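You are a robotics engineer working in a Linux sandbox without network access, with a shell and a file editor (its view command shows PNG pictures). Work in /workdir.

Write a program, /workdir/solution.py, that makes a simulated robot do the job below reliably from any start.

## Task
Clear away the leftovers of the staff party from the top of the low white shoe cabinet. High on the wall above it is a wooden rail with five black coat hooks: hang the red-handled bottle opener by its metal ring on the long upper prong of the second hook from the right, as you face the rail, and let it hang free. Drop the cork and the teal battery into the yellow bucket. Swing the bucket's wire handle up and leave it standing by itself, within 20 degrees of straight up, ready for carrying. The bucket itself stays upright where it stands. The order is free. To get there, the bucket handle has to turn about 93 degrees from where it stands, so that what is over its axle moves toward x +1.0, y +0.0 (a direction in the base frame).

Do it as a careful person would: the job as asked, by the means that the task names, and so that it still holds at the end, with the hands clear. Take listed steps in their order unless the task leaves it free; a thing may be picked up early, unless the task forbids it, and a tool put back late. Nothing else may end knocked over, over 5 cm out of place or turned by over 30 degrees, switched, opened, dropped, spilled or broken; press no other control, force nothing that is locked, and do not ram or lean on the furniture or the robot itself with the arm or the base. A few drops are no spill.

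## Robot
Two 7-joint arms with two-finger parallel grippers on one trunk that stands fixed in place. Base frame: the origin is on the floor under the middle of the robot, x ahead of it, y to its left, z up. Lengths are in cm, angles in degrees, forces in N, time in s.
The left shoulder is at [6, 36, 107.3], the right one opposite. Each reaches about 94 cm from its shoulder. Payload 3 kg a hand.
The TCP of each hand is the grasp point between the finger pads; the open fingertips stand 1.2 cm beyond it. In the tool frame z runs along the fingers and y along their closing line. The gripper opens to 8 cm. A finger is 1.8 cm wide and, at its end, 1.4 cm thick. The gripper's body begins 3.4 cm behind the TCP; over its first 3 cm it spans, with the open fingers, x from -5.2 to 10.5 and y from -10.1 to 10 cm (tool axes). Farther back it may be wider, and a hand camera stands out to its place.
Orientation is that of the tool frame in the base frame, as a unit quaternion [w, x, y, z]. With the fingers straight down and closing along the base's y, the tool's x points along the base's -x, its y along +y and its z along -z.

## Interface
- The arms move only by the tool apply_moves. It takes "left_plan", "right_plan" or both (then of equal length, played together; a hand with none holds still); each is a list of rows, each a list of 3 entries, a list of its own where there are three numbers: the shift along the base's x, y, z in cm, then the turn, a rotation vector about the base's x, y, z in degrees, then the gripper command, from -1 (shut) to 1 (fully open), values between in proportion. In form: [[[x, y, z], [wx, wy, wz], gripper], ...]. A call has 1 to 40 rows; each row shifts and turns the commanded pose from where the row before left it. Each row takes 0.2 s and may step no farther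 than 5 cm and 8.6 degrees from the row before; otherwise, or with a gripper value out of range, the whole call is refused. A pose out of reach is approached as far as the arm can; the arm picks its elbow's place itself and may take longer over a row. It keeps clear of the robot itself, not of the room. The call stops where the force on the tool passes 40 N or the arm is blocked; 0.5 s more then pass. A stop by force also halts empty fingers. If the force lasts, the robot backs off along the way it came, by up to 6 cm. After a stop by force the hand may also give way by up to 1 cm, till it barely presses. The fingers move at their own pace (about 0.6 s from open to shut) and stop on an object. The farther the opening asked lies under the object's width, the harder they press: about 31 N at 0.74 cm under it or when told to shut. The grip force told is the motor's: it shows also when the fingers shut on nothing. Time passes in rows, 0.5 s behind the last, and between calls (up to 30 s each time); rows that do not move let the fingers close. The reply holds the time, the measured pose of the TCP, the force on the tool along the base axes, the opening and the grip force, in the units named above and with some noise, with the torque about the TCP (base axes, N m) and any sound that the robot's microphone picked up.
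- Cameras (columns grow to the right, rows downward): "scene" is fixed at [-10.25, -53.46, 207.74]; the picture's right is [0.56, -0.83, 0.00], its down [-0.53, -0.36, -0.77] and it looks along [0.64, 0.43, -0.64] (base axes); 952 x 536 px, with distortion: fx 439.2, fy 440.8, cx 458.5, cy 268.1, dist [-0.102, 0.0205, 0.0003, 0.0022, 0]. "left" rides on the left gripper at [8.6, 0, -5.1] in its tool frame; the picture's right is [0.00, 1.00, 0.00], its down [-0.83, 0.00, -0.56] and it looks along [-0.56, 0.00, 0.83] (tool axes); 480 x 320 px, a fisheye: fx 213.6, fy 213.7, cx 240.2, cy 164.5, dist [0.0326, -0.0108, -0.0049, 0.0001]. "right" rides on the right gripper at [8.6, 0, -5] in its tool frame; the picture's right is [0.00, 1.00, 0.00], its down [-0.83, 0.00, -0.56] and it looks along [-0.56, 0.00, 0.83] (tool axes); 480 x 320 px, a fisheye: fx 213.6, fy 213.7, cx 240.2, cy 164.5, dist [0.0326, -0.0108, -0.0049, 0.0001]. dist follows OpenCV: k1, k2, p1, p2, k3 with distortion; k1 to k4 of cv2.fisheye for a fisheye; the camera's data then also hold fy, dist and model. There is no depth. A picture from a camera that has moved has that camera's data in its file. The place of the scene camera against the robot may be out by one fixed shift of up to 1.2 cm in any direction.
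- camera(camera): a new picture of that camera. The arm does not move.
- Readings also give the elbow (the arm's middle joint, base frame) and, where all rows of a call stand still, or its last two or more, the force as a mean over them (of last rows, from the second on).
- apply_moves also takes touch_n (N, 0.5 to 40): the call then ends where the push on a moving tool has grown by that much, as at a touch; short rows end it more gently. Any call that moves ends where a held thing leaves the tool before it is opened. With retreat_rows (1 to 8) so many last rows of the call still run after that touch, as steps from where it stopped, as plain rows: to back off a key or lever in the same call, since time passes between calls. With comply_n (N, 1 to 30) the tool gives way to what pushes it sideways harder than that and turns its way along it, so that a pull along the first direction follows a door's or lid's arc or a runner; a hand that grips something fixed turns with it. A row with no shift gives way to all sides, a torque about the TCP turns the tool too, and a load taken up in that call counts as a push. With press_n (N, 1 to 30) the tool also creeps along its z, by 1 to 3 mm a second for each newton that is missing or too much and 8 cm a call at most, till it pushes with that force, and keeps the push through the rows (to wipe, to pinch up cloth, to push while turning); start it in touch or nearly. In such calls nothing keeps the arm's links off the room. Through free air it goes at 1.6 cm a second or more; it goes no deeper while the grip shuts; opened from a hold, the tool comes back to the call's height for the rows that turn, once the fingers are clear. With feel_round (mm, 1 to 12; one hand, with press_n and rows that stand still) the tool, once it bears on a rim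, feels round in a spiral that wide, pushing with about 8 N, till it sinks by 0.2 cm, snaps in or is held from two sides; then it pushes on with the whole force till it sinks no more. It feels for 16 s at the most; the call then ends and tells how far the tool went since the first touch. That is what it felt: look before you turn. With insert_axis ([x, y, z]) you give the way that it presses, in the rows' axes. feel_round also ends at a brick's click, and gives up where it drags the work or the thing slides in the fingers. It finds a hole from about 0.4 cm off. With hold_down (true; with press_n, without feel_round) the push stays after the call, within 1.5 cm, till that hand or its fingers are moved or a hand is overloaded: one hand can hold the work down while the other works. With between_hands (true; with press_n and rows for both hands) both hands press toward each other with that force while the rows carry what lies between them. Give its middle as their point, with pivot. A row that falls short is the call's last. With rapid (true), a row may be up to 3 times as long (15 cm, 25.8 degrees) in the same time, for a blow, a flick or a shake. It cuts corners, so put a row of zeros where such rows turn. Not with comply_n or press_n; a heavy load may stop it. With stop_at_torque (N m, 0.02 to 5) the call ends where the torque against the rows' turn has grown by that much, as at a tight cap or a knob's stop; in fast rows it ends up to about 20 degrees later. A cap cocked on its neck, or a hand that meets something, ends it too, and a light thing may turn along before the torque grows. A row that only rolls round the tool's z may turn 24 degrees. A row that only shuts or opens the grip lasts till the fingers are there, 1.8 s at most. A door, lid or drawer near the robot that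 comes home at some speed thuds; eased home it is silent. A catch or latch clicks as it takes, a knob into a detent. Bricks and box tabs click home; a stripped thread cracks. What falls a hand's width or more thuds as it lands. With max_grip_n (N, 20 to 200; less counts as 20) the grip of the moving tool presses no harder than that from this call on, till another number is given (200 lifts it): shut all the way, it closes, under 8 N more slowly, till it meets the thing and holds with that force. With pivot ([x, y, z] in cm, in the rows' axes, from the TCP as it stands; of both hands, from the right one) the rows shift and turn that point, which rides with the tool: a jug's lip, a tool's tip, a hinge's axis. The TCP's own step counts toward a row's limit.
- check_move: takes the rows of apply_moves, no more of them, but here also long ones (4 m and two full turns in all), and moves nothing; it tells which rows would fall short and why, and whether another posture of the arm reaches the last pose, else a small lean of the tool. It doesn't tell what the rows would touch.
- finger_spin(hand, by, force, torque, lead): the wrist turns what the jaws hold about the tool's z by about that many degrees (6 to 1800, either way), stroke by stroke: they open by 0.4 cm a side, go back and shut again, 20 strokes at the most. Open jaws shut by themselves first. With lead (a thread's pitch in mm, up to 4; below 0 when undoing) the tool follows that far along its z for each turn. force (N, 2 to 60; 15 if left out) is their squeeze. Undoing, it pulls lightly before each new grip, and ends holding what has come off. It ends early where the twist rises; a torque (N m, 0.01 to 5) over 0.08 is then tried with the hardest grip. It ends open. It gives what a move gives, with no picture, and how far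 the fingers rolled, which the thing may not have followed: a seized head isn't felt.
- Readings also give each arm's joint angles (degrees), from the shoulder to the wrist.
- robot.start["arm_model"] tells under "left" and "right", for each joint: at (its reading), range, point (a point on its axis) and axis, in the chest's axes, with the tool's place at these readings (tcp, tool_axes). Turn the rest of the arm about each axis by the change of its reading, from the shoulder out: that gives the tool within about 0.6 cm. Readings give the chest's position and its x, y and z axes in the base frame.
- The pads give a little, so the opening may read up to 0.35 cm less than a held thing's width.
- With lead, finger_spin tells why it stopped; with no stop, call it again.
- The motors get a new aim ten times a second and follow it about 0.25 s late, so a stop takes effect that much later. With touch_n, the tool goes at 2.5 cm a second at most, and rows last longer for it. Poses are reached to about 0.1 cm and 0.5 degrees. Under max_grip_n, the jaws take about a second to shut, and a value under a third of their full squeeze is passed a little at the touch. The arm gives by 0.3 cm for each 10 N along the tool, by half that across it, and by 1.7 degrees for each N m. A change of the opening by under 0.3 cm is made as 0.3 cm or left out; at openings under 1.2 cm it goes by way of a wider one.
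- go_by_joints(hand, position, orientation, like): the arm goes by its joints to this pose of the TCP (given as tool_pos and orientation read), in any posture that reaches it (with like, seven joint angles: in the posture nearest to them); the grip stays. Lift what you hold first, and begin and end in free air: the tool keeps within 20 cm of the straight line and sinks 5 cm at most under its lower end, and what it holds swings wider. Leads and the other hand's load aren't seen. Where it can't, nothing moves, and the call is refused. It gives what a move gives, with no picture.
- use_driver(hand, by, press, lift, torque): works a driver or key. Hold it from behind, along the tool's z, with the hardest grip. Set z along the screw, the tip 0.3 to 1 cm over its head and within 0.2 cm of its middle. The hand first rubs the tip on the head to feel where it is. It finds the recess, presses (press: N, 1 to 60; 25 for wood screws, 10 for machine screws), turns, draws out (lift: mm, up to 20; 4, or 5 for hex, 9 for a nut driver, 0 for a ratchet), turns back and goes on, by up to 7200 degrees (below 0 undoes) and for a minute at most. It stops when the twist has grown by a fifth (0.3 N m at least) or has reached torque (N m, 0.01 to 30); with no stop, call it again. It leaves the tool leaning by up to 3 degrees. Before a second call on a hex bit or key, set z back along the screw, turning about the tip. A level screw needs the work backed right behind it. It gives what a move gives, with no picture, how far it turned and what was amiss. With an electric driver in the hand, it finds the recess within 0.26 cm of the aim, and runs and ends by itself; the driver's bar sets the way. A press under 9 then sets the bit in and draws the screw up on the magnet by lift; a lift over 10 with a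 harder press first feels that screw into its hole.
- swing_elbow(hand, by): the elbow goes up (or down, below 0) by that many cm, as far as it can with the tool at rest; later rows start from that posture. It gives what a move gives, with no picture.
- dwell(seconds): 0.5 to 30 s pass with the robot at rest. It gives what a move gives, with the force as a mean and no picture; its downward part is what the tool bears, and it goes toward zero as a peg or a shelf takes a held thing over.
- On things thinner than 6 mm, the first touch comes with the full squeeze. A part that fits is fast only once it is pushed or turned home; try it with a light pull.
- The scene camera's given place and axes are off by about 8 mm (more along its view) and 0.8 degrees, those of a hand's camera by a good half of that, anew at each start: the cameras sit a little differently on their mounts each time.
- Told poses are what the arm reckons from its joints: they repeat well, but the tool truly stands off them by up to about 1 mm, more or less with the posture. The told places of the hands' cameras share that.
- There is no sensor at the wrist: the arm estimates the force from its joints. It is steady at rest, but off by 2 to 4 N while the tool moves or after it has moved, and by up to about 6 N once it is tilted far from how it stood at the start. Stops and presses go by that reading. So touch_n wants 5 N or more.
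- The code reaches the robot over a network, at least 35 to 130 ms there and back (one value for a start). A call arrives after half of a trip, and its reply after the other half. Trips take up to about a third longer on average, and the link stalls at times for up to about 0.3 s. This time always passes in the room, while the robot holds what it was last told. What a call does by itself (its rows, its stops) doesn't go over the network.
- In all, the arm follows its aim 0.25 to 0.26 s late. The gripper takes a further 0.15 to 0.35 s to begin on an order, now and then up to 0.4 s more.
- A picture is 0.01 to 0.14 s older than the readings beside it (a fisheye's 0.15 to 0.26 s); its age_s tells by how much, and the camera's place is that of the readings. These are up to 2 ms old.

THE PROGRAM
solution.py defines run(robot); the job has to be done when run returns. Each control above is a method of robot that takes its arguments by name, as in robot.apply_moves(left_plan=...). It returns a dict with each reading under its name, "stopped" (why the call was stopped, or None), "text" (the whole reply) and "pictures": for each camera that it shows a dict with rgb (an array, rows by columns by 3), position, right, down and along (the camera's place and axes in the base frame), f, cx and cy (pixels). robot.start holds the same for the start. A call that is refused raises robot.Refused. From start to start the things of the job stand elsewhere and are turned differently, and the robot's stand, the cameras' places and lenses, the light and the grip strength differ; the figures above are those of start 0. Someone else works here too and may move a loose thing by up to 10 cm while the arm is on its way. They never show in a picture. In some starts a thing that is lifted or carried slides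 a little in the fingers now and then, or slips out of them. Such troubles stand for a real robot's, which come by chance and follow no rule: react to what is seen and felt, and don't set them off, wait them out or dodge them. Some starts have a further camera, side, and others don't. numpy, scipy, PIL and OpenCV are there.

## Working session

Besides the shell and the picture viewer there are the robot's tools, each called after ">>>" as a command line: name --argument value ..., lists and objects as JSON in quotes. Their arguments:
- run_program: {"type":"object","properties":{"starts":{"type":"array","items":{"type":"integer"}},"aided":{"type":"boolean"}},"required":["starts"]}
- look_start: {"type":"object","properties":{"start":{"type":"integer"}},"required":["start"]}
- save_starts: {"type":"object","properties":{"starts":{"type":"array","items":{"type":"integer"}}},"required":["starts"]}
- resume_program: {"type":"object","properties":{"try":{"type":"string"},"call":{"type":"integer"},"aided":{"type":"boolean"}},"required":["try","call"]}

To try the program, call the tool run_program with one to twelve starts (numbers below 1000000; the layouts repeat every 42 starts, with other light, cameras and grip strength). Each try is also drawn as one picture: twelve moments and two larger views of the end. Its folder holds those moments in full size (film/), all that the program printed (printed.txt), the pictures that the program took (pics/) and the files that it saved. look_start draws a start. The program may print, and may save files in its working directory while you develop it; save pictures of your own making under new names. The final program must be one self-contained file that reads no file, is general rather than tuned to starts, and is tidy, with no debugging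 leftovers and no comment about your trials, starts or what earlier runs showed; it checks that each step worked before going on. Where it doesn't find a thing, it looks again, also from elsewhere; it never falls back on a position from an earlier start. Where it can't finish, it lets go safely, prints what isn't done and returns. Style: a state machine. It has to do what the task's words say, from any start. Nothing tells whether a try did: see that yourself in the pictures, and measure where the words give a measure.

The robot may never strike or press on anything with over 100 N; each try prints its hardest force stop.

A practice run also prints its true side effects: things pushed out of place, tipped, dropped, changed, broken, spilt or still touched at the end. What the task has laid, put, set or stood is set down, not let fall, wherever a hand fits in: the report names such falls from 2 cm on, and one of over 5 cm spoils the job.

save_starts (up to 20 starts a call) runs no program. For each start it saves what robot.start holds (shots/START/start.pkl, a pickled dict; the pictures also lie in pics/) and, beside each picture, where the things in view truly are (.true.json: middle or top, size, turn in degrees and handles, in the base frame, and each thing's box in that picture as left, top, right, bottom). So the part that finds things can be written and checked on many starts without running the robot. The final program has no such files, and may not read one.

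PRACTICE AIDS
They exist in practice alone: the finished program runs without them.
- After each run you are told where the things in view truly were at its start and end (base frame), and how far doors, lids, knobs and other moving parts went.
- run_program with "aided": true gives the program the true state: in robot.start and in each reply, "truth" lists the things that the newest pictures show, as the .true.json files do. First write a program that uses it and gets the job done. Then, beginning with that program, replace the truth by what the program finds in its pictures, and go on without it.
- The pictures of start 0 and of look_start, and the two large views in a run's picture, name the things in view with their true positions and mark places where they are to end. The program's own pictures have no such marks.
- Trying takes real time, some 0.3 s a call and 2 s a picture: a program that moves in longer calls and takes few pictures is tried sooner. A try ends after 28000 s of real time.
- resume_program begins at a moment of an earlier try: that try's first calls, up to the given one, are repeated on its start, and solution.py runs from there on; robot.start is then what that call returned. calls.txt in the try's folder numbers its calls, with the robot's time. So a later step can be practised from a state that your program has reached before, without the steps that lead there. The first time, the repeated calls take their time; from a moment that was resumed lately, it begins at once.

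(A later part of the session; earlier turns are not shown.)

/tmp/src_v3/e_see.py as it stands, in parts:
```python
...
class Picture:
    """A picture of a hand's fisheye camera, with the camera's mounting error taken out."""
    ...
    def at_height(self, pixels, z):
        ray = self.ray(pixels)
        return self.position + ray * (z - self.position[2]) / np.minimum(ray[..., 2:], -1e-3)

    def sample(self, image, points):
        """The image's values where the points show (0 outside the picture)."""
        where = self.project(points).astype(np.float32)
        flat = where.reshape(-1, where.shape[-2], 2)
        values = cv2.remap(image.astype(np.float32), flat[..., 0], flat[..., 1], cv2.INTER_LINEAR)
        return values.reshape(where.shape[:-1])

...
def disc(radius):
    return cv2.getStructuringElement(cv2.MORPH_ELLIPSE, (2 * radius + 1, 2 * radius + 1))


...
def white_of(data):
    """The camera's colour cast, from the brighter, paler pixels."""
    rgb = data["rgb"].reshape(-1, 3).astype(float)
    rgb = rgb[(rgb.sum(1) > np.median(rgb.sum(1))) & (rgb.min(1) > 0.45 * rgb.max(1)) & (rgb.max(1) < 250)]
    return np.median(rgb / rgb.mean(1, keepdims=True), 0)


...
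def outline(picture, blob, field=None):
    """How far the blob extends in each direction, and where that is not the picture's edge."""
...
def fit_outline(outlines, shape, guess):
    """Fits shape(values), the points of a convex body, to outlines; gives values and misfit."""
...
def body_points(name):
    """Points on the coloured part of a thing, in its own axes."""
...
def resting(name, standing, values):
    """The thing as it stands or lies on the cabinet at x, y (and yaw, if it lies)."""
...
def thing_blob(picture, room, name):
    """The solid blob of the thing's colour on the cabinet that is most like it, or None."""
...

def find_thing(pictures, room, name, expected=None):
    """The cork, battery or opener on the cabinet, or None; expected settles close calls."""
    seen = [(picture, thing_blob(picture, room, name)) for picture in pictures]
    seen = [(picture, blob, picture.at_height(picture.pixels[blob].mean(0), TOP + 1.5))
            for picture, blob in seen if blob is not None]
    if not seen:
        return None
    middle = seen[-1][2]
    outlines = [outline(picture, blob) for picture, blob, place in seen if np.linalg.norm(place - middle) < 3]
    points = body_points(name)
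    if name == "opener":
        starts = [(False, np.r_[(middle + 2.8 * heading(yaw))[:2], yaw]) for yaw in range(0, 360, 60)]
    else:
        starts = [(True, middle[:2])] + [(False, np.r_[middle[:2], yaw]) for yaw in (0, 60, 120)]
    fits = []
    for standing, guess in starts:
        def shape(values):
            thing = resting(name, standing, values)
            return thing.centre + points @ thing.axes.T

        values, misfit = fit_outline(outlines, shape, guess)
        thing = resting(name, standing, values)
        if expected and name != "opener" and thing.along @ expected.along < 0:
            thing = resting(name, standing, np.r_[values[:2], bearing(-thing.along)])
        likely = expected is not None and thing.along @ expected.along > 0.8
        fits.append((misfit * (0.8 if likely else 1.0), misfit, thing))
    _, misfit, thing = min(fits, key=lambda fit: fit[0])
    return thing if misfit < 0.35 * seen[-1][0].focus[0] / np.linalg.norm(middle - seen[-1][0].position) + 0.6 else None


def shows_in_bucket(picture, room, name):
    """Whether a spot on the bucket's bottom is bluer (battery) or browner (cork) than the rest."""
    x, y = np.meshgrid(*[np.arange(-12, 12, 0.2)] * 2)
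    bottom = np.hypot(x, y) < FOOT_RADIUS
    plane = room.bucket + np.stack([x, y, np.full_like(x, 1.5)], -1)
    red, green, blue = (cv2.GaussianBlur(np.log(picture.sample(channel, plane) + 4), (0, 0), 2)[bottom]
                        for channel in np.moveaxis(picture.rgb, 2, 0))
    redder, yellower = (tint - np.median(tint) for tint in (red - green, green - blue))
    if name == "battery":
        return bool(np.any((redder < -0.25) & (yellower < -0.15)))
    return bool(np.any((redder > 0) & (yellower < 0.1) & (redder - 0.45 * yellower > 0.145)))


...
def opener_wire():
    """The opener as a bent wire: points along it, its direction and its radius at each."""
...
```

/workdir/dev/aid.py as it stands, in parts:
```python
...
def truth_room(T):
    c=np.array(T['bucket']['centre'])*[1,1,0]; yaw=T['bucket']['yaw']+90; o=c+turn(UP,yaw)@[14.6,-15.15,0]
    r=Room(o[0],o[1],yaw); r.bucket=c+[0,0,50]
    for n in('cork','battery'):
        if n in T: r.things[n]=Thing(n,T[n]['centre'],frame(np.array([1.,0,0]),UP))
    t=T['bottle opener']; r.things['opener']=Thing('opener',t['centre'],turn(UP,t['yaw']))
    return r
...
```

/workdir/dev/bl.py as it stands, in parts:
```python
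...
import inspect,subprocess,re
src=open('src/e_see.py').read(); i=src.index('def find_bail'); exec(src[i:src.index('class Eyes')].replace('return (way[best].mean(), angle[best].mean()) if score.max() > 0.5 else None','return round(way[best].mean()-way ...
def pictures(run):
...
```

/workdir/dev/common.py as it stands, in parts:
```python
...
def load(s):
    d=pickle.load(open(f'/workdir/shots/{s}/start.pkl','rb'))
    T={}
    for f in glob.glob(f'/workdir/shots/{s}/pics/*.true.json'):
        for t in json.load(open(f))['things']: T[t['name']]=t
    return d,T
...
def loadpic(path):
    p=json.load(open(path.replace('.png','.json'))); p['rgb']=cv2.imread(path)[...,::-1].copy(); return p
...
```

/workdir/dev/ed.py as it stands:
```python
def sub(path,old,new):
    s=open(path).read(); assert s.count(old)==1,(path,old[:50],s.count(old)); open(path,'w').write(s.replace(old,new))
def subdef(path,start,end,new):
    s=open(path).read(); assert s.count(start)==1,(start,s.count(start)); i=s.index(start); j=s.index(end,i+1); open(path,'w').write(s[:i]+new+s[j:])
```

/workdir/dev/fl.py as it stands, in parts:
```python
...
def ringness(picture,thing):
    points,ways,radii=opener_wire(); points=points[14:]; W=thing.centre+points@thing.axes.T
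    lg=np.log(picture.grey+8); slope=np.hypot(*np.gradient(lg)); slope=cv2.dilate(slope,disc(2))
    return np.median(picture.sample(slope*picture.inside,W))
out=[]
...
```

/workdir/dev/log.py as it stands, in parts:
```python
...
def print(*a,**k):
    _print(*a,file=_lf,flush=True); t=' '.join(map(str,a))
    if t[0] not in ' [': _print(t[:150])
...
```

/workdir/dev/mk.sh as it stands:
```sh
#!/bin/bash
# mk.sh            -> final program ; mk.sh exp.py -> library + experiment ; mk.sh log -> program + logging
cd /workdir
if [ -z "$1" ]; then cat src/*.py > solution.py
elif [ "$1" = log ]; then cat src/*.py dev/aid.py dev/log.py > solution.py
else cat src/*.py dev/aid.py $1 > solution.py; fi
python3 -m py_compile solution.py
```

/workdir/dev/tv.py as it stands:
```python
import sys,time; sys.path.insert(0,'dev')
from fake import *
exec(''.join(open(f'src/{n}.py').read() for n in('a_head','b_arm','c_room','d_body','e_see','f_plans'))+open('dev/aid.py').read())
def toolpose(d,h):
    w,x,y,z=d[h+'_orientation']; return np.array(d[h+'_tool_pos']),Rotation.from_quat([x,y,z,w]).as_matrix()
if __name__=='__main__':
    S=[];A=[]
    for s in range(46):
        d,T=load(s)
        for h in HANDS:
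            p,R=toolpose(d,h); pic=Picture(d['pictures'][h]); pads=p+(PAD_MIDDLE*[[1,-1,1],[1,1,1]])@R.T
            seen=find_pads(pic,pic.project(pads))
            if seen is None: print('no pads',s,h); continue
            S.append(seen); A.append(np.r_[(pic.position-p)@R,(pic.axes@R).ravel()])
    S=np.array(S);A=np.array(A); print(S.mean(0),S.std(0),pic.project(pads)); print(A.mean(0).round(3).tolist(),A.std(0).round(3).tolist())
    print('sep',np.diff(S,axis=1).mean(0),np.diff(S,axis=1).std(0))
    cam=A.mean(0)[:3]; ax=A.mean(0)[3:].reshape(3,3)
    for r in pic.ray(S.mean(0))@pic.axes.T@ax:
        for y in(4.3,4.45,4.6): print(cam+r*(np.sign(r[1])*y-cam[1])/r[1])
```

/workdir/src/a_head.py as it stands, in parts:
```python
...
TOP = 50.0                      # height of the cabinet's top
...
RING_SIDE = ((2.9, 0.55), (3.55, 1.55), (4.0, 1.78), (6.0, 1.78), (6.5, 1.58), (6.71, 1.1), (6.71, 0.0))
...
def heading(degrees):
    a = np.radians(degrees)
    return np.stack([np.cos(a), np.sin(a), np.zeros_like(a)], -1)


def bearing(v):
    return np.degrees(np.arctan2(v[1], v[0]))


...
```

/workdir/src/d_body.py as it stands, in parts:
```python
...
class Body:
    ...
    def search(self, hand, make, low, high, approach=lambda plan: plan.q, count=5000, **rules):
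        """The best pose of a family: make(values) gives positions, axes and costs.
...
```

```bash
cd /workdir; export OMP_NUM_THREADS=1 OPENBLAS_NUM_THREADS=1; sed -i 's/return np.median(picture.sample(slope\*picture.inside,W))/return np.median(picture.sample((slope-0.06)*picture.inside,W))+0.06/' dev/fl.py; (python3 dev/fl.py 0 & python3 dev/fl.py 1; wait); python3 - <<'E'
import pickle,numpy as np
np.set_printoptions(suppress=True)
o=pickle.load(open('/tmp/fl0.pkl','rb'))+pickle.load(open('/tmp/fl1.pkl','rb')); A=np.array([x[1:] for x in o]); print(len(A))
d,m0,r0,m1,r1=A.T
for lo,hi in((0,18),(18,30),(30,45),(45,99)):
    k=(d>lo)&(d<=hi); print(lo,hi,k.sum(),'ring wrong',(r1>r0)[k].sum(),[ (w,int(((m1+.3)/(r1+.02)**w<(m0+.3)/(r0+.02)**w)[k].sum())) for w in(.25,.5,1,2,4)])
for x in o:
    if x[1]<45 and (x[4]+.3)/(x[5]+.02)<(x[2]+.3)/(x[3]+.02): print(x[0],np.round(x[1:],3))
E
```

```text
589
0 18 61 ring wrong 1 [(0.25, 2), (0.5, 0), (1, 0), (2, 1), (4, 1)]
18 30 266 ring wrong 1 [(0.25, 13), (0.5, 5), (1, 0), (2, 1), (4, 1)]
30 45 94 ring wrong 2 [(0.25, 18), (0.5, 12), (1, 5), (2, 3), (4, 2)]
45 99 168 ring wrong 22 [(0.25, 47), (0.5, 43), (1, 36), (2, 28), (4, 26)]
runs/017_start20/pics/091_right.png [43.749  0.666  0.103  0.31   0.073]
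runs/017_start20/pics/114_right.png [43.805  0.591  0.1    0.253  0.067]
runs/019_start36/pics/032_right.png [30.538  2.422  0.157  1.522  0.2  ]
runs/022_start42/pics/054_right.png [31.632  1.824  0.219  1.086  0.188]
runs/022_start52/pics/082_right.png [32.404  0.446  0.06   0.632  0.136]
```

```bash
cd /workdir; export OMP_NUM_THREADS=1 OPENBLAS_NUM_THREADS=1; python3 - <<'E'
import sys; sys.path.insert(0,'dev')
from ed import *
subdef('src/e_see.py','def find_thing(','def shows_in_bucket','''def ring_contrast(picture, opener):
    """How sharp the edges are where the opener's metal ring would be; middling where it is hidden."""
    slope = cv2.dilate(np.hypot(*np.gradient(np.log(picture.grey + 8))), disc(2))
    wire = opener_wire()[0]
    ring = opener.centre + wire[wire[:, 0] > RING_SIDE[0][0]] @ opener.axes.T
    return 0.08 + np.median(picture.sample((slope - 0.06) * picture.inside, ring))


def find_thing(pictures, room, name, expected=None):
    """The cork, battery or opener on the cabinet, or None; expected settles close calls."""
    seen = [(picture, thing_blob(picture, room, name)) for picture in pictures]
    seen = [(picture, blob, picture.at_height(picture.pixels[blob].mean(0), TOP + 1.5))
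            for picture, blob in seen if blob is not None]
    if not seen:
        return None
    newest, _, middle = seen[-1]
    outlines = [outline(picture, blob) for picture, blob, place in seen if np.linalg.norm(place - middle) < 3]
    points = body_points(name)
    if name == "opener":
        starts = [(False, np.r_[(middle + 2.8 * heading(yaw))[:2], yaw]) for yaw in range(0, 360, 60)]
    else:
        starts = [(True, middle[:2])] + [(False, np.r_[middle[:2], yaw]) for yaw in (0, 60, 120)]
    fits = []
    for standing, guess in starts:
        def shape(values):
            thing = resting(name, standing, values)
            return thing.centre + points @ thing.axes.T

        values, misfit = fit_outline(outlines, shape, guess)
        thing, doubt = resting(name, standing, values), misfit
        if name == "opener":
            doubt = (misfit + 0.3) / np.mean([ring_contrast(picture, thing) for picture, _, _ in outlines])
        elif expected and thing.along @ expected.along < 0:
            thing = resting(name, standing, np.r_[values[:2], bearing(-thing.along)])
        likely = expected is not None and thing.along @ expected.along > 0.8
        fits.append((doubt * (0.8 if likely else 1.0), misfit, thing))
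    _, misfit, thing = min(fits, key=lambda fit: fit[0])
    return thing if misfit < 0.6 + 0.35 * newest.focus[0] / np.linalg.norm(middle - newest.position) else None


''')
E
cat > dev/fl2.py <<'E'
import sys,re; sys.path.insert(0,'dev')
from tv import *
def cams(run):
    rows=[l.split() for l in open(run+'/calls.txt') if l[0].isdigit()]
    calls=[int(r[0]) for r in rows if r[3]=='camera']
    return list(zip(calls,[f for f in sorted(glob.glob(run+'/pics/*.png')) if '/000_' not in f]))
E=[]
for run in sorted(glob.glob('runs/01[789]_*')+glob.glob('runs/02*_*'))[int(sys.argv[1])::2]:
    s=int(run.split('start')[1]); d,T=load(s%42); room=truth_room(T); tr=T['bottle opener']
    L=open(run+'/log.txt').read() if os.path.exists(run+'/log.txt') else ''
    m=re.search(r'\[(\d+)\|.*\] reach opener',L)
    if not m: continue
    fs=[f for c,f in cams(run) if c<=int(m.group(1))][-2:]
    pics=[Picture(loadpic(f),np.zeros(6),white_of(loadpic(run+'/pics/000_%s.png'%f[-9:-4].strip('_')))) for f in fs]
    t=find_thing(pics,room,'opener')
    if t is None: print(run,None); continue
    e=(bearing(t.along)-tr['yaw']+180)%360-180; dd=np.linalg.norm((t.centre-tr['centre'])[:2]); E.append((abs(e),dd))
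    if abs(e)>5 or dd>0.8: print(run,round(e),round(dd,1))
print(len(E),np.median(E,0))
E
(python3 dev/fl2.py 0 & python3 dev/fl2.py 1; wait)
```

```text
runs/019_start41 None
26 [0.45 0.24]
27 [0.63 0.29]
```

```bash
cd /workdir; dev/mk.sh; python3 -m pyflakes solution.py 2>&1 | head; awk 'length>120{print FILENAME": "FNR": "length}' src/*.py; python3 - <<'E'
import ast,re,collections
s=open('solution.py').read(); t=ast.parse(s)
names=[]
for n in ast.walk(t):
    if isinstance(n,(ast.FunctionDef,ast.ClassDef)): names.append(n.name)
for n in t.body:
    if isinstance(n,ast.Assign):
        for x in ast.walk(n.targets[0]):
            if isinstance(x,ast.Name): names.append(x.id)
    if isinstance(n,(ast.Import,ast.ImportFrom)): names+=[a.asname or a.name for a in n.names]
print([n for n in set(names) if len(re.findall(r'\b%s\b'%n,s))<2])
for f in ast.walk(t):
    if isinstance(f,ast.FunctionDef):
        st=collections.Counter(); ld=set()
        for x in ast.walk(f):
            if isinstance(x,ast.Name): (ld.add(x.id) if isinstance(x.ctx,ast.Load) else st.update([x.id]))
        un=[k for k in list(st)+[a.arg for a in f.args.args] if k not in ld and k not in('_','self')]
        if un: print(f.name,un)
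E
dev/mk.sh log
```

```text
python3.13: No module named pyflakes
['force']
prong_tips ['count']
```

>>> run_program --starts '[53,54,55,56,57,58,59,60,61,62,63,64]'

```text
start 53: the program ran to its end; ended at 218 s after 137 calls; force stops 0; side effects: none; picture: runs/023_start53/film.png
truly, at the start (base frame, cm): bottle opener middle [74.6, -41.9, 51.2], turned -70.0 degrees; fourth coat hooks hook top [79.5, -29.0, 166.8], turned -90.0 degrees; battery middle [64.6, -33.9, 52.4], turned -78.0 degrees; bucket middle [70.0, 0.0, 63.2], turned -90.0 degrees; cork middle [66.0, -42.3, 51.7], turned -5.0 degrees; bucket handle middle [56.7, 0.0, 73.8], turned to 93.0 degrees (shut 93.0, open -93.0); key cabinet door middle [60.1, 54.8, 148.0], turned to 0.0 degrees (shut 0.0, open 105.0)
truly, at the end (base frame, cm): bottle opener middle [76.8, -29.2, 161.2], turned -11.0 degrees; fourth coat hooks hook top [79.5, -29.0, 166.8], turned -90.0 degrees; battery middle [77.7, 1.3, 51.7], turned -65.0 degrees; bucket middle [70.4, 0.1, 63.2], turned -90.0 degrees; cork middle [76.6, -4.1, 52.1], turned 95.0 degrees; bucket handle middle [70.4, 0.1, 87.8], turned to -0.2 degrees (shut 93.0, open -93.0); key cabinet door middle [60.1, 54.8, 148.0], turned to 0.0 degrees (shut 0.0, open 105.0)
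truly, parts that move: bucket handle turns from 93 (shut) to -93 (open) degrees: 93 at the start, -0.2 to 93 on the way, -0.2 at the end; key cabinet door turns from 0 (shut) to 105 (open) degrees: 0 at the start, 0 to 0 on the way, 0 at the end; shoe cabinet flap turns from 0 (shut) to 90 (open) degrees: -0 at the start, -0 to -0 on the way, -0 at the end
END cpu 25

start 54: the program ran to its end; ended at 350 s after 199 calls; force stops 0; side effects: none; picture: runs/023_start54/film.png
truly, at the start (base frame, cm): bottle opener middle [73.8, -2.3, 51.2], turned -94.0 degrees; fourth coat hooks hook top [74.5, -4.0, 166.8], turned -90.0 degrees; battery middle [51.0, -9.1, 52.4], turned -18.0 degrees; bucket middle [65.0, 25.0, 63.2], turned -90.0 degrees; cork middle [76.5, -15.5, 51.7], turned -174.0 degrees; bucket handle middle [51.7, 25.0, 73.8], turned to 93.0 degrees (shut 93.0, open -93.0)
truly, at the end (base frame, cm): bottle opener middle [72.0, -4.2, 161.1], turned -24.0 degrees; fourth coat hooks hook top [74.5, -4.0, 166.8], turned -90.0 degrees; battery middle [70.9, 29.2, 51.7], turned 114.0 degrees; bucket middle [65.4, 25.0, 63.2], turned -90.0 degrees; cork middle [65.1, 23.2, 51.5], turned 143.0 degrees; bucket handle middle [65.1, 25.0, 87.8], turned to 1.0 degrees (shut 93.0, open -93.0)
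truly, parts that move: bucket handle turns from 93 (shut) to -93 (open) degrees: 93 at the start, 1 to 93 on the way, 1 at the end; shoe cabinet flap turns from 0 (shut) to 90 (open) degrees: -0 at the start, -0 to -0 on the way, -0 at the end
drop: stopped (right hand): the held thing left the tool; the commanded pose is now the measured one
lay_down: stopped (right hand): the held thing left the tool; the commanded pose is now the measured one
END cpu 39 drag lay_down

start 55: the program ran to its end; ended at 263 s after 155 calls; force stops 0; side effects: none; picture: runs/023_start55/film.png
truly, at the start (base frame, cm): bottle opener middle [73.9, 17.6, 51.2], turned -80.0 degrees; fourth coat hooks hook top [80.3, 39.2, 166.8], turned -45.0 degrees; battery middle [68.0, 34.4, 52.4], turned -12.0 degrees; bucket middle [53.0, 53.0, 63.2], turned -45.0 degrees; cork middle [57.4, 29.3, 51.7], turned 25.0 degrees; bucket handle middle [43.7, 43.6, 73.8], turned to 93.0 degrees (shut 93.0, open -93.0)
truly, at the end (base frame, cm): bottle opener middle [78.6, 37.1, 161.2], turned 41.0 degrees; fourth coat hooks hook top [80.3, 39.2, 166.8], turned -45.0 degrees; battery middle [56.3, 53.0, 51.7], turned 92.0 degrees; bucket middle [53.3, 53.2, 63.2], turned -45.0 degrees; cork middle [53.4, 46.2, 51.5], turned -168.0 degrees; bucket handle middle [53.0, 53.0, 87.8], turned to 1.4 degrees (shut 93.0, open -93.0)
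truly, parts that move: bucket handle turns from 93 (shut) to -93 (open) degrees: 93 at the start, 1.4 to 93 on the way, 1.4 at the end; shoe cabinet flap turns from 0 (shut) to 90 (open) degrees: -0 at the start, -0 to -0 on the way, -0 at the end
END cpu 30

start 56: the program ran to its end; ended at 244 s after 150 calls; force stops 0; side effects: none; picture: runs/023_start56/film.png
truly, at the start (base frame, cm): bottle opener middle [67.2, -6.5, 51.2], turned 53.0 degrees; fourth coat hooks hook top [74.5, -4.0, 166.8], turned -90.0 degrees; battery middle [55.6, -2.3, 52.4], turned -134.0 degrees; bucket middle [65.0, 25.0, 63.2], turned -90.0 degrees; cork middle [61.0, -25.4, 51.7], turned -141.0 degrees; bucket handle middle [51.7, 25.0, 73.8], turned to 93.0 degrees (shut 93.0, open -93.0)
truly, at the end (base frame, cm): bottle opener middle [71.6, -4.1, 161.3], turned 1.0 degrees; fourth coat hooks hook top [74.5, -4.0, 166.8], turned -90.0 degrees; battery middle [69.9, 29.5, 51.7], turned 142.0 degrees; bucket middle [65.0, 24.8, 63.2], turned -90.0 degrees; cork middle [66.5, 29.6, 51.5], turned -22.0 degrees; bucket handle middle [64.8, 24.8, 87.8], turned to 0.7 degrees (shut 93.0, open -93.0)
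truly, parts that move: bucket handle turns from 93 (shut) to -93 (open) degrees: 93 at the start, 0.7 to 93 on the way, 0.7 at the end; shoe cabinet flap turns from 0 (shut) to 90 (open) degrees: -0 at the start, -0 to -0 on the way, -0 at the end
END cpu 26

start 57: the program ran to its end; ended at 308 s after 185 calls; force stops 0; side effects: none; picture: runs/023_start57/film.png
truly, at the start (base frame, cm): bottle opener middle [72.1, -49.1, 51.2], turned -64.0 degrees; fourth coat hooks hook top [79.5, -34.0, 166.8], turned -90.0 degrees; battery middle [81.1, -43.9, 52.4], turned 111.0 degrees; bucket middle [70.0, -5.0, 63.2], turned -90.0 degrees; cork middle [71.1, -33.8, 51.7], turned -6.0 degrees; bucket handle middle [56.7, -5.0, 73.8], turned to 93.0 degrees (shut 93.0, open -93.0); key cabinet door middle [60.1, 49.8, 148.0], turned to 0.0 degrees (shut 0.0, open 105.0)
truly, at the end (base frame, cm): bottle opener middle [77.1, -33.7, 161.1], turned 17.0 degrees; fourth coat hooks hook top [79.5, -34.0, 166.8], turned -90.0 degrees; battery middle [68.8, -4.4, 51.7], turned 120.0 degrees; bucket middle [70.5, -5.0, 63.2], turned -90.0 degrees; cork middle [63.6, -9.0, 51.5], turned -58.0 degrees; bucket handle middle [70.1, -5.0, 87.8], turned to 1.7 degrees (shut 93.0, open -93.0); key cabinet door middle [60.1, 49.8, 148.0], turned to 0.0 degrees (shut 0.0, open 105.0)
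truly, parts that move: bucket handle turns from 93 (shut) to -93 (open) degrees: 93 at the start, 1.7 to 93 on the way, 1.7 at the end; key cabinet door turns from 0 (shut) to 105 (open) degrees: 0 at the start, 0 to 0 on the way, 0 at the end; shoe cabinet flap turns from 0 (shut) to 90 (open) degrees: -0 at the start, -0 to -0 on the way, -0 at the end
grasp: stopped in row 5 (right hand): the held thing left the tool; the commanded pose is now the measured one
grasp: stopped in row 6 (right hand): the held thing left the tool; the commanded pose is now the measured one
END cpu 34

start 58: the program ran to its end; ended at 353 s after 204 calls; force stops 0; side effects: none; picture: runs/023_start58/film.png
truly, at the start (base frame, cm): bottle opener middle [36.8, -76.2, 51.2], turned 55.0 degrees; fourth coat hooks hook top [35.7, -76.7, 166.8], turned -135.0 degrees; battery middle [17.0, -78.4, 52.4], turned 164.0 degrees; bucket middle [49.5, -49.5, 63.2], turned -135.0 degrees; cork middle [30.2, -71.5, 51.7], turned -170.0 degrees; bucket handle middle [40.1, -40.1, 73.8], turned to 93.0 degrees (shut 93.0, open -93.0); entrance door middle [39.9, 61.1, 99.9], turned to 0.0 degrees (shut 0.0, open 100.0)
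truly, at the end (base frame, cm): bottle opener middle [33.7, -74.8, 161.2], turned -53.0 degrees; fourth coat hooks hook top [35.7, -76.7, 166.8], turned -135.0 degrees; battery middle [45.8, -46.4, 52.8], turned -74.0 degrees; bucket middle [49.5, -49.6, 63.2], turned -135.0 degrees; cork middle [48.5, -44.7, 51.5], turned -104.0 degrees; bucket handle middle [49.4, -49.5, 87.8], turned to 0.5 degrees (shut 93.0, open -93.0); entrance door middle [39.9, 61.1, 99.9], turned to 0.0 degrees (shut 0.0, open 100.0)
truly, parts that move: bucket handle turns from 93 (shut) to -93 (open) degrees: 93 at the start, 0.5 to 93 on the way, 0.5 at the end; entrance door turns from 0 (shut) to 100 (open) degrees: 0 at the start, 0 to 0 on the way, 0 at the end; key cabinet door turns from 0 (shut) to 105 (open) degrees: 0 at the start, 0 to 0 on the way, 0 at the end; shoe cabinet flap turns from 0 (shut) to 90 (open) degrees: -0 at the start, -0 to -0 on the way, -0 at the end
END cpu 43 drag lay_down

start 59: the program ran to its end; ended at 446 s after 273 calls; force stops 0; side effects: none; picture: runs/023_start59/film.png
truly, at the start (base frame, cm): bottle opener middle [71.8, -43.0, 51.2], turned 180.0 degrees; fourth coat hooks hook top [79.5, -34.0, 166.8], turned -90.0 degrees; battery middle [56.2, -26.7, 52.4], turned 125.0 degrees; bucket middle [70.0, -5.0, 63.2], turned -90.0 degrees; cork middle [72.2, -35.2, 51.7], turned 90.0 degrees; bucket handle middle [56.7, -5.0, 73.8], turned to 93.0 degrees (shut 93.0, open -93.0); key cabinet door middle [60.1, 49.8, 148.0], turned to 0.0 degrees (shut 0.0, open 105.0)
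truly, at the end (base frame, cm): bottle opener middle [77.1, -34.6, 161.1], turned -15.0 degrees; fourth coat hooks hook top [79.5, -34.0, 166.8], turned -90.0 degrees; battery middle [70.5, -4.7, 52.8], turned 169.0 degrees; bucket middle [70.3, -5.0, 63.2], turned -90.0 degrees; cork middle [76.3, -6.1, 51.5], turned -105.0 degrees; bucket handle middle [70.1, -5.0, 87.8], turned to 0.8 degrees (shut 93.0, open -93.0); key cabinet door middle [60.1, 49.8, 148.0], turned to 0.0 degrees (shut 0.0, open 105.0)
truly, parts that move: bucket handle turns from 93 (shut) to -93 (open) degrees: 93 at the start, 0.8 to 93 on the way, 0.8 at the end; key cabinet door turns from 0 (shut) to 105 (open) degrees: 0 at the start, 0 to 0 on the way, 0 at the end; shoe cabinet flap turns from 0 (shut) to 90 (open) degrees: -0 at the start, -0 to -0 on the way, -0 at the end
grasp: stopped in row 5 (right hand): the held thing left the tool; the commanded pose is now the measured one
grasp: the fingers missed the opener
grasp: stopped in row 5 (right hand): the held thing left the tool; the commanded pose is now the measured one
hang: stopped (right hand): the held thing left the tool; the commanded pose is now the measured one
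hang: stopped (right hand): the held thing left the tool; the commanded pose is now the measured one
END cpu 54 lay_down lay_down

start 60: the program ran to its end; ended at 278 s after 169 calls; force stops 0; side effects: none; picture: runs/023_start60/film.png
truly, at the start (base frame, cm): bottle opener middle [75.5, -49.1, 51.2], turned -176.0 degrees; battery middle [58.2, -40.2, 52.4], turned 174.0 degrees; bucket middle [70.0, -5.0, 63.2], turned -90.0 degrees; cork middle [73.1, -28.8, 51.7], turned 55.0 degrees; bucket handle middle [56.7, -5.0, 73.8], turned to 93.0 degrees (shut 93.0, open -93.0); key cabinet door middle [60.1, 49.8, 148.0], turned to 0.0 degrees (shut 0.0, open 105.0)
truly, at the end (base frame, cm): bottle opener middle [76.9, -34.3, 161.1], turned -8.0 degrees; battery middle [67.7, -5.8, 51.7], turned 116.0 degrees; bucket middle [69.9, -5.2, 63.2], turned -90.0 degrees; cork middle [77.3, -7.9, 51.5], turned 106.0 degrees; bucket handle middle [69.6, -5.2, 87.8], turned to 1.2 degrees (shut 93.0, open -93.0); key cabinet door middle [60.1, 49.8, 148.0], turned to 0.0 degrees (shut 0.0, open 105.0)
truly, parts that move: bucket handle turns from 93 (shut) to -93 (open) degrees: 93 at the start, 1.2 to 93 on the way, 1.2 at the end; key cabinet door turns from 0 (shut) to 105 (open) degrees: 0 at the start, 0 to 0 on the way, 0 at the end; shoe cabinet flap turns from 0 (shut) to 90 (open) degrees: -0 at the start, -0 to -0 on the way, -0 at the end
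END cpu 32 lay_down

start 61: the program ran to its end; ended at 265 s after 166 calls; force stops 0; side effects: none; picture: runs/023_start61/film.png
truly, at the start (base frame, cm): bottle opener middle [71.8, -38.4, 51.2], turned -145.0 degrees; fourth coat hooks hook top [79.5, -29.0, 166.8], turned -90.0 degrees; battery middle [68.9, -27.8, 52.4], turned -156.0 degrees; bucket middle [70.0, 0.0, 63.2], turned -90.0 degrees; cork middle [57.0, -23.2, 51.7], turned 143.0 degrees; bucket handle middle [56.7, 0.0, 73.8], turned to 93.0 degrees (shut 93.0, open -93.0); key cabinet door middle [60.1, 54.8, 148.0], turned to 0.0 degrees (shut 0.0, open 105.0)
truly, at the end (base frame, cm): bottle opener middle [76.7, -28.9, 161.3], turned -7.0 degrees; fourth coat hooks hook top [79.5, -29.0, 166.8], turned -90.0 degrees; battery middle [72.0, -0.5, 51.7], turned 167.0 degrees; bucket middle [70.2, 0.0, 63.2], turned -90.0 degrees; cork middle [63.4, -4.6, 51.5], turned -135.0 degrees; bucket handle middle [70.1, 0.0, 87.8], turned to 0.6 degrees (shut 93.0, open -93.0); key cabinet door middle [60.1, 54.8, 148.0], turned to 0.0 degrees (shut 0.0, open 105.0)
truly, parts that move: bucket handle turns from 93 (shut) to -93 (open) degrees: 93 at the start, 0.6 to 93 on the way, 0.6 at the end; key cabinet door turns from 0 (shut) to 105 (open) degrees: 0 at the start, 0 to 0 on the way, 0 at the end; shoe cabinet flap turns from 0 (shut) to 90 (open) degrees: -0 at the start, -0 to -0 on the way, -0 at the end
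END cpu 30 lay_down

start 62: the program ran to its end; ended at 297 s after 177 calls; force stops 0; side effects: none; picture: runs/023_start62/film.png
truly, at the start (base frame, cm): bottle opener middle [81.7, -31.8, 51.2], turned -144.0 degrees; fourth coat hooks hook top [84.5, -24.0, 166.8], turned -90.0 degrees; battery middle [64.5, -17.9, 52.4], turned -43.0 degrees; bucket middle [75.0, 5.0, 63.2], turned -90.0 degrees; cork middle [75.7, -22.4, 51.7], turned 13.0 degrees; bucket handle middle [61.7, 5.0, 73.8], turned to 93.0 degrees (shut 93.0, open -93.0); key cabinet door middle [65.1, 59.8, 148.0], turned to 0.0 degrees (shut 0.0, open 105.0)
truly, at the end (base frame, cm): bottle opener middle [82.2, -23.6, 161.1], turned 16.0 degrees; fourth coat hooks hook top [84.5, -24.0, 166.8], turned -90.0 degrees; battery middle [78.1, 9.0, 51.7], turned -91.0 degrees; bucket middle [75.6, 5.1, 63.2], turned -90.0 degrees; bucket handle middle [75.4, 5.1, 87.8], turned to 0.9 degrees (shut 93.0, open -93.0); key cabinet door middle [65.1, 59.8, 148.0], turned to 0.0 degrees (shut 0.0, open 105.0)
truly, parts that move: bucket handle turns from 93 (shut) to -93 (open) degrees: 93 at the start, 0.9 to 93 on the way, 0.9 at the end; key cabinet door turns from 0 (shut) to 105 (open) degrees: 0 at the start, 0 to 0 on the way, 0 at the end; shoe cabinet flap turns from 0 (shut) to 90 (open) degrees: -0 at the start, -0 to -0 on the way, -0 at the end
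END cpu 33 drag lay_down

start 63: the program ran to its end; ended at 252 s after 159 calls; force stops 0; side effects: none; picture: runs/023_start63/film.png
truly, at the start (base frame, cm): bottle opener middle [75.9, -28.7, 51.2], turned 28.0 degrees; fourth coat hooks hook top [79.5, -29.0, 166.8], turned -90.0 degrees; battery middle [65.9, -38.0, 52.4], turned -92.0 degrees; bucket middle [70.0, 0.0, 63.2], turned -90.0 degrees; cork middle [79.5, -40.6, 51.7], turned 91.0 degrees; bucket handle middle [56.7, 0.0, 73.8], turned to 93.0 degrees (shut 93.0, open -93.0); key cabinet door middle [60.1, 54.8, 148.0], turned to 0.0 degrees (shut 0.0, open 105.0)
truly, at the end (base frame, cm): bottle opener middle [76.8, -29.3, 161.2], turned -3.0 degrees; fourth coat hooks hook top [79.5, -29.0, 166.8], turned -90.0 degrees; battery middle [70.6, 0.6, 52.8], turned -90.0 degrees; bucket middle [70.5, 0.0, 63.2], turned -90.0 degrees; cork middle [67.3, -6.9, 51.5], turned 151.0 degrees; bucket handle middle [70.0, 0.0, 87.8], turned to 2.0 degrees (shut 93.0, open -93.0); key cabinet door middle [60.1, 54.8, 148.0], turned to 0.0 degrees (shut 0.0, open 105.0)
truly, parts that move: bucket handle turns from 93 (shut) to -93 (open) degrees: 93 at the start, 2 to 93 on the way, 2 at the end; key cabinet door turns from 0 (shut) to 105 (open) degrees: 0 at the start, 0 to 0 on the way, 0 at the end; shoe cabinet flap turns from 0 (shut) to 90 (open) degrees: -0 at the start, -0 to -0 on the way, -0 at the end
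END cpu 27

start 64: the program ran to its end; ended at 291 s after 178 calls; force stops 0; side effects: none; picture: runs/023_start64/film.png
truly, at the start (base frame, cm): bottle opener middle [76.8, 20.8, 51.2], turned -14.0 degrees; fourth coat hooks hook top [73.2, 39.2, 166.8], turned -45.0 degrees; battery middle [55.0, 37.8, 52.4], turned -29.0 degrees; bucket middle [46.0, 53.0, 63.2], turned -45.0 degrees; cork middle [57.7, 30.8, 51.7], turned 58.0 degrees; bucket handle middle [36.6, 43.6, 73.8], turned to 93.0 degrees (shut 93.0, open -93.0)
truly, at the end (base frame, cm): bottle opener middle [71.4, 38.1, 160.9], turned 63.0 degrees; fourth coat hooks hook top [73.2, 39.2, 166.8], turned -45.0 degrees; battery middle [45.7, 54.7, 51.7], turned 12.0 degrees; bucket middle [46.3, 53.0, 63.2], turned -45.0 degrees; bucket handle middle [46.0, 52.7, 87.8], turned to 2.0 degrees (shut 93.0, open -93.0)
truly, parts that move: bucket handle turns from 93 (shut) to -93 (open) degrees: 93 at the start, 2 to 93 on the way, 2 at the end; shoe cabinet flap turns from 0 (shut) to 90 (open) degrees: -0 at the start, -0 to -0 on the way, -0 at the end
hang: stopped (left hand): the held thing left the tool; the commanded pose is now the measured one
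END cpu 33
```

```bash
cd /workdir; cat > dev/last.py <<'E'
# the last picture of each run that looks straight down into the bucket, cropped
import sys,glob,json; from PIL import Image
im=Image.new('RGB',(400*min(4,len(sys.argv)-1),400*((len(sys.argv)+2)//4)))
for i,r in enumerate(sys.argv[1:]):
    fs=[f for f in sorted(glob.glob('runs/%s/pics/*.json'%r)) if '/000_' not in f]
    fs=[f for f in fs if json.load(open(f))['along'][2]<-0.96]
    im.paste(Image.open(fs[-1][:-4]+'png').convert('RGB').crop((140,64,340,264)).resize((400,400)),(400*(i%4),400*(i//4)))
im.save('/tmp/m.png')
E
python3 dev/last.py 023_start62 023_start64 022_start47 020_start124
```

```text
(no output)
```

View /tmp/m.png

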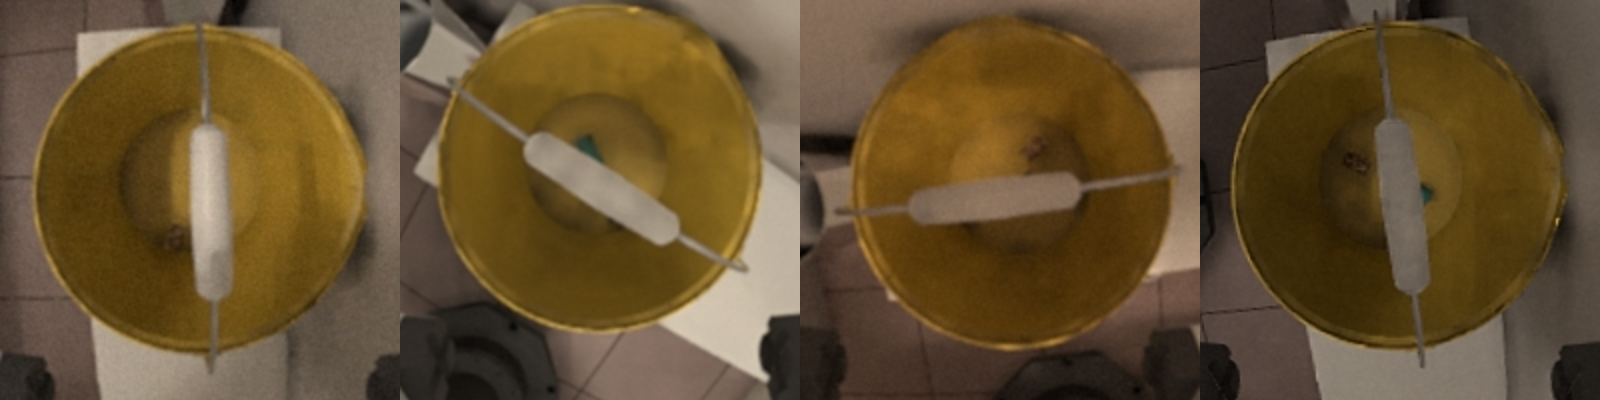

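```bash
cd /workdir; ls; ls src dev; cat dev/mk.sh; grep -n "force" src/d_body.py; grep -n "self.force\|\.force" dev/log.py; grep -n "count" src/*.py
```

```text
__pycache__
dev
pics
runs
shots
solution.py
src
start0
dev:
aid.py
bk.py
bk2.py
bk3.py
bk4.py
bk5.py
bl.py
ck.py
ck2.py
common.py
ed.py
exp1.py
exp2.py
fake.py
feas.py
fl.py
fl2.py
kin.py
last.py
log.py
map.py
mk.sh
mont.py
pic.sh
rk.py
rk2.py
rk3.py
rt.py
rt2.py
s2.py
s3.py
s4.py
s5.py
s6.py
s7.py
sim.py
summ.py
sw.py
sw2.py
tv.py
tv2.py
tv3.py
tv4.py
tv5.py
tv6.py
tv7.py
tv8.py
tv9.py
xlib.py

src:
a_head.py
b_arm.py
c_room.py
d_body.py
e_see.py
f_plans.py
g_job.py
#!/bin/bash
# mk.sh            -> final program ; mk.sh exp.py -> library + experiment ; mk.sh log -> program + logging
cd /workdir
if [ -z "$1" ]; then cat src/*.py > solution.py
elif [ "$1" = log ]; then cat src/*.py dev/aid.py dev/log.py > solution.py
else cat src/*.py dev/aid.py $1 > solution.py; fi
python3 -m py_compile solution.py
27:    def force(self, hand):
28:        return np.array(self.readings[hand + "_ft_force"])
20:    if s: print('      stop:',s[:70],self.pose(self.hand or 'right')[0],self.force(self.hand or 'right'))
src/a_head.py:68:def circle(radius, z=0.0, count=24):
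src/a_head.py:69:    return radius * heading(np.linspace(0, 360, count, endpoint=False)) + z * UP
src/b_arm.py:116:    def postures(self, p, rot, near, count=5):
src/b_arm.py:120:        seeds = self.seeds[np.argpartition(gap, count, axis=1)[:, :count]]
src/b_arm.py:122:        index = np.repeat(np.arange(len(p)), count + 1)
src/d_body.py:90:    def search(self, hand, make, low, high, approach=lambda plan: plan.q, count=5000, **rules):
src/d_body.py:97:        for stage, spread in enumerate((0.2, 0.12, 0.05, 0.1, 0.05, 0.03, 0.02)[:count]):
src/d_body.py:104:                values = self.random.uniform(low, high, (count * (1 + stage), len(low)))
src/d_body.py:246:            count = 1 + int(max(np.linalg.norm(shift) / step, np.linalg.norm(twist) / min(8, 3 * step)))
src/d_body.py:247:            rows += [[(shift / count).tolist(), (twist / count).tolist(), self.opening[hand] / 4 - 1]] * count
src/d_body.py:281:    count = max(1, int(np.ceil(np.linalg.norm(by) / step)))
src/d_body.py:282:    return [(p + by * (i + 1) / count, rot) for i in range(count)]
src/e_see.py:82:    count, labels = cv2.connectedComponents((grown(mask, join) if join else mask).astype(np.uint8))
src/e_see.py:83:    sizes = np.bincount(labels[mask], minlength=count)
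src/e_see.py:322:            count = int(np.linalg.norm(b - a) / 0.3)
src/e_see.py:323:            wire += [(*(a + (b - a) * (i + 0.5) / count), *unit(b - a), RING_BAR) for i in range(count)]
src/e_see.py:380:    count, labels, stats, _ = cv2.connectedComponentsWithStats(bars.astype(np.uint8))
src/e_see.py:460:        The azimuth counts from the room's u axis. With roll 0 the picture's top is up.
src/e_see.py:478:        family, rules = (make, wish - leeway, wish + leeway), {"need": 2.0, "want": 5.0, "count": 2000}
src/g_job.py:357:                    plan = body.search(hand, make, next_grasp.values, next_grasp.values, approach, count=1, **rules)
```

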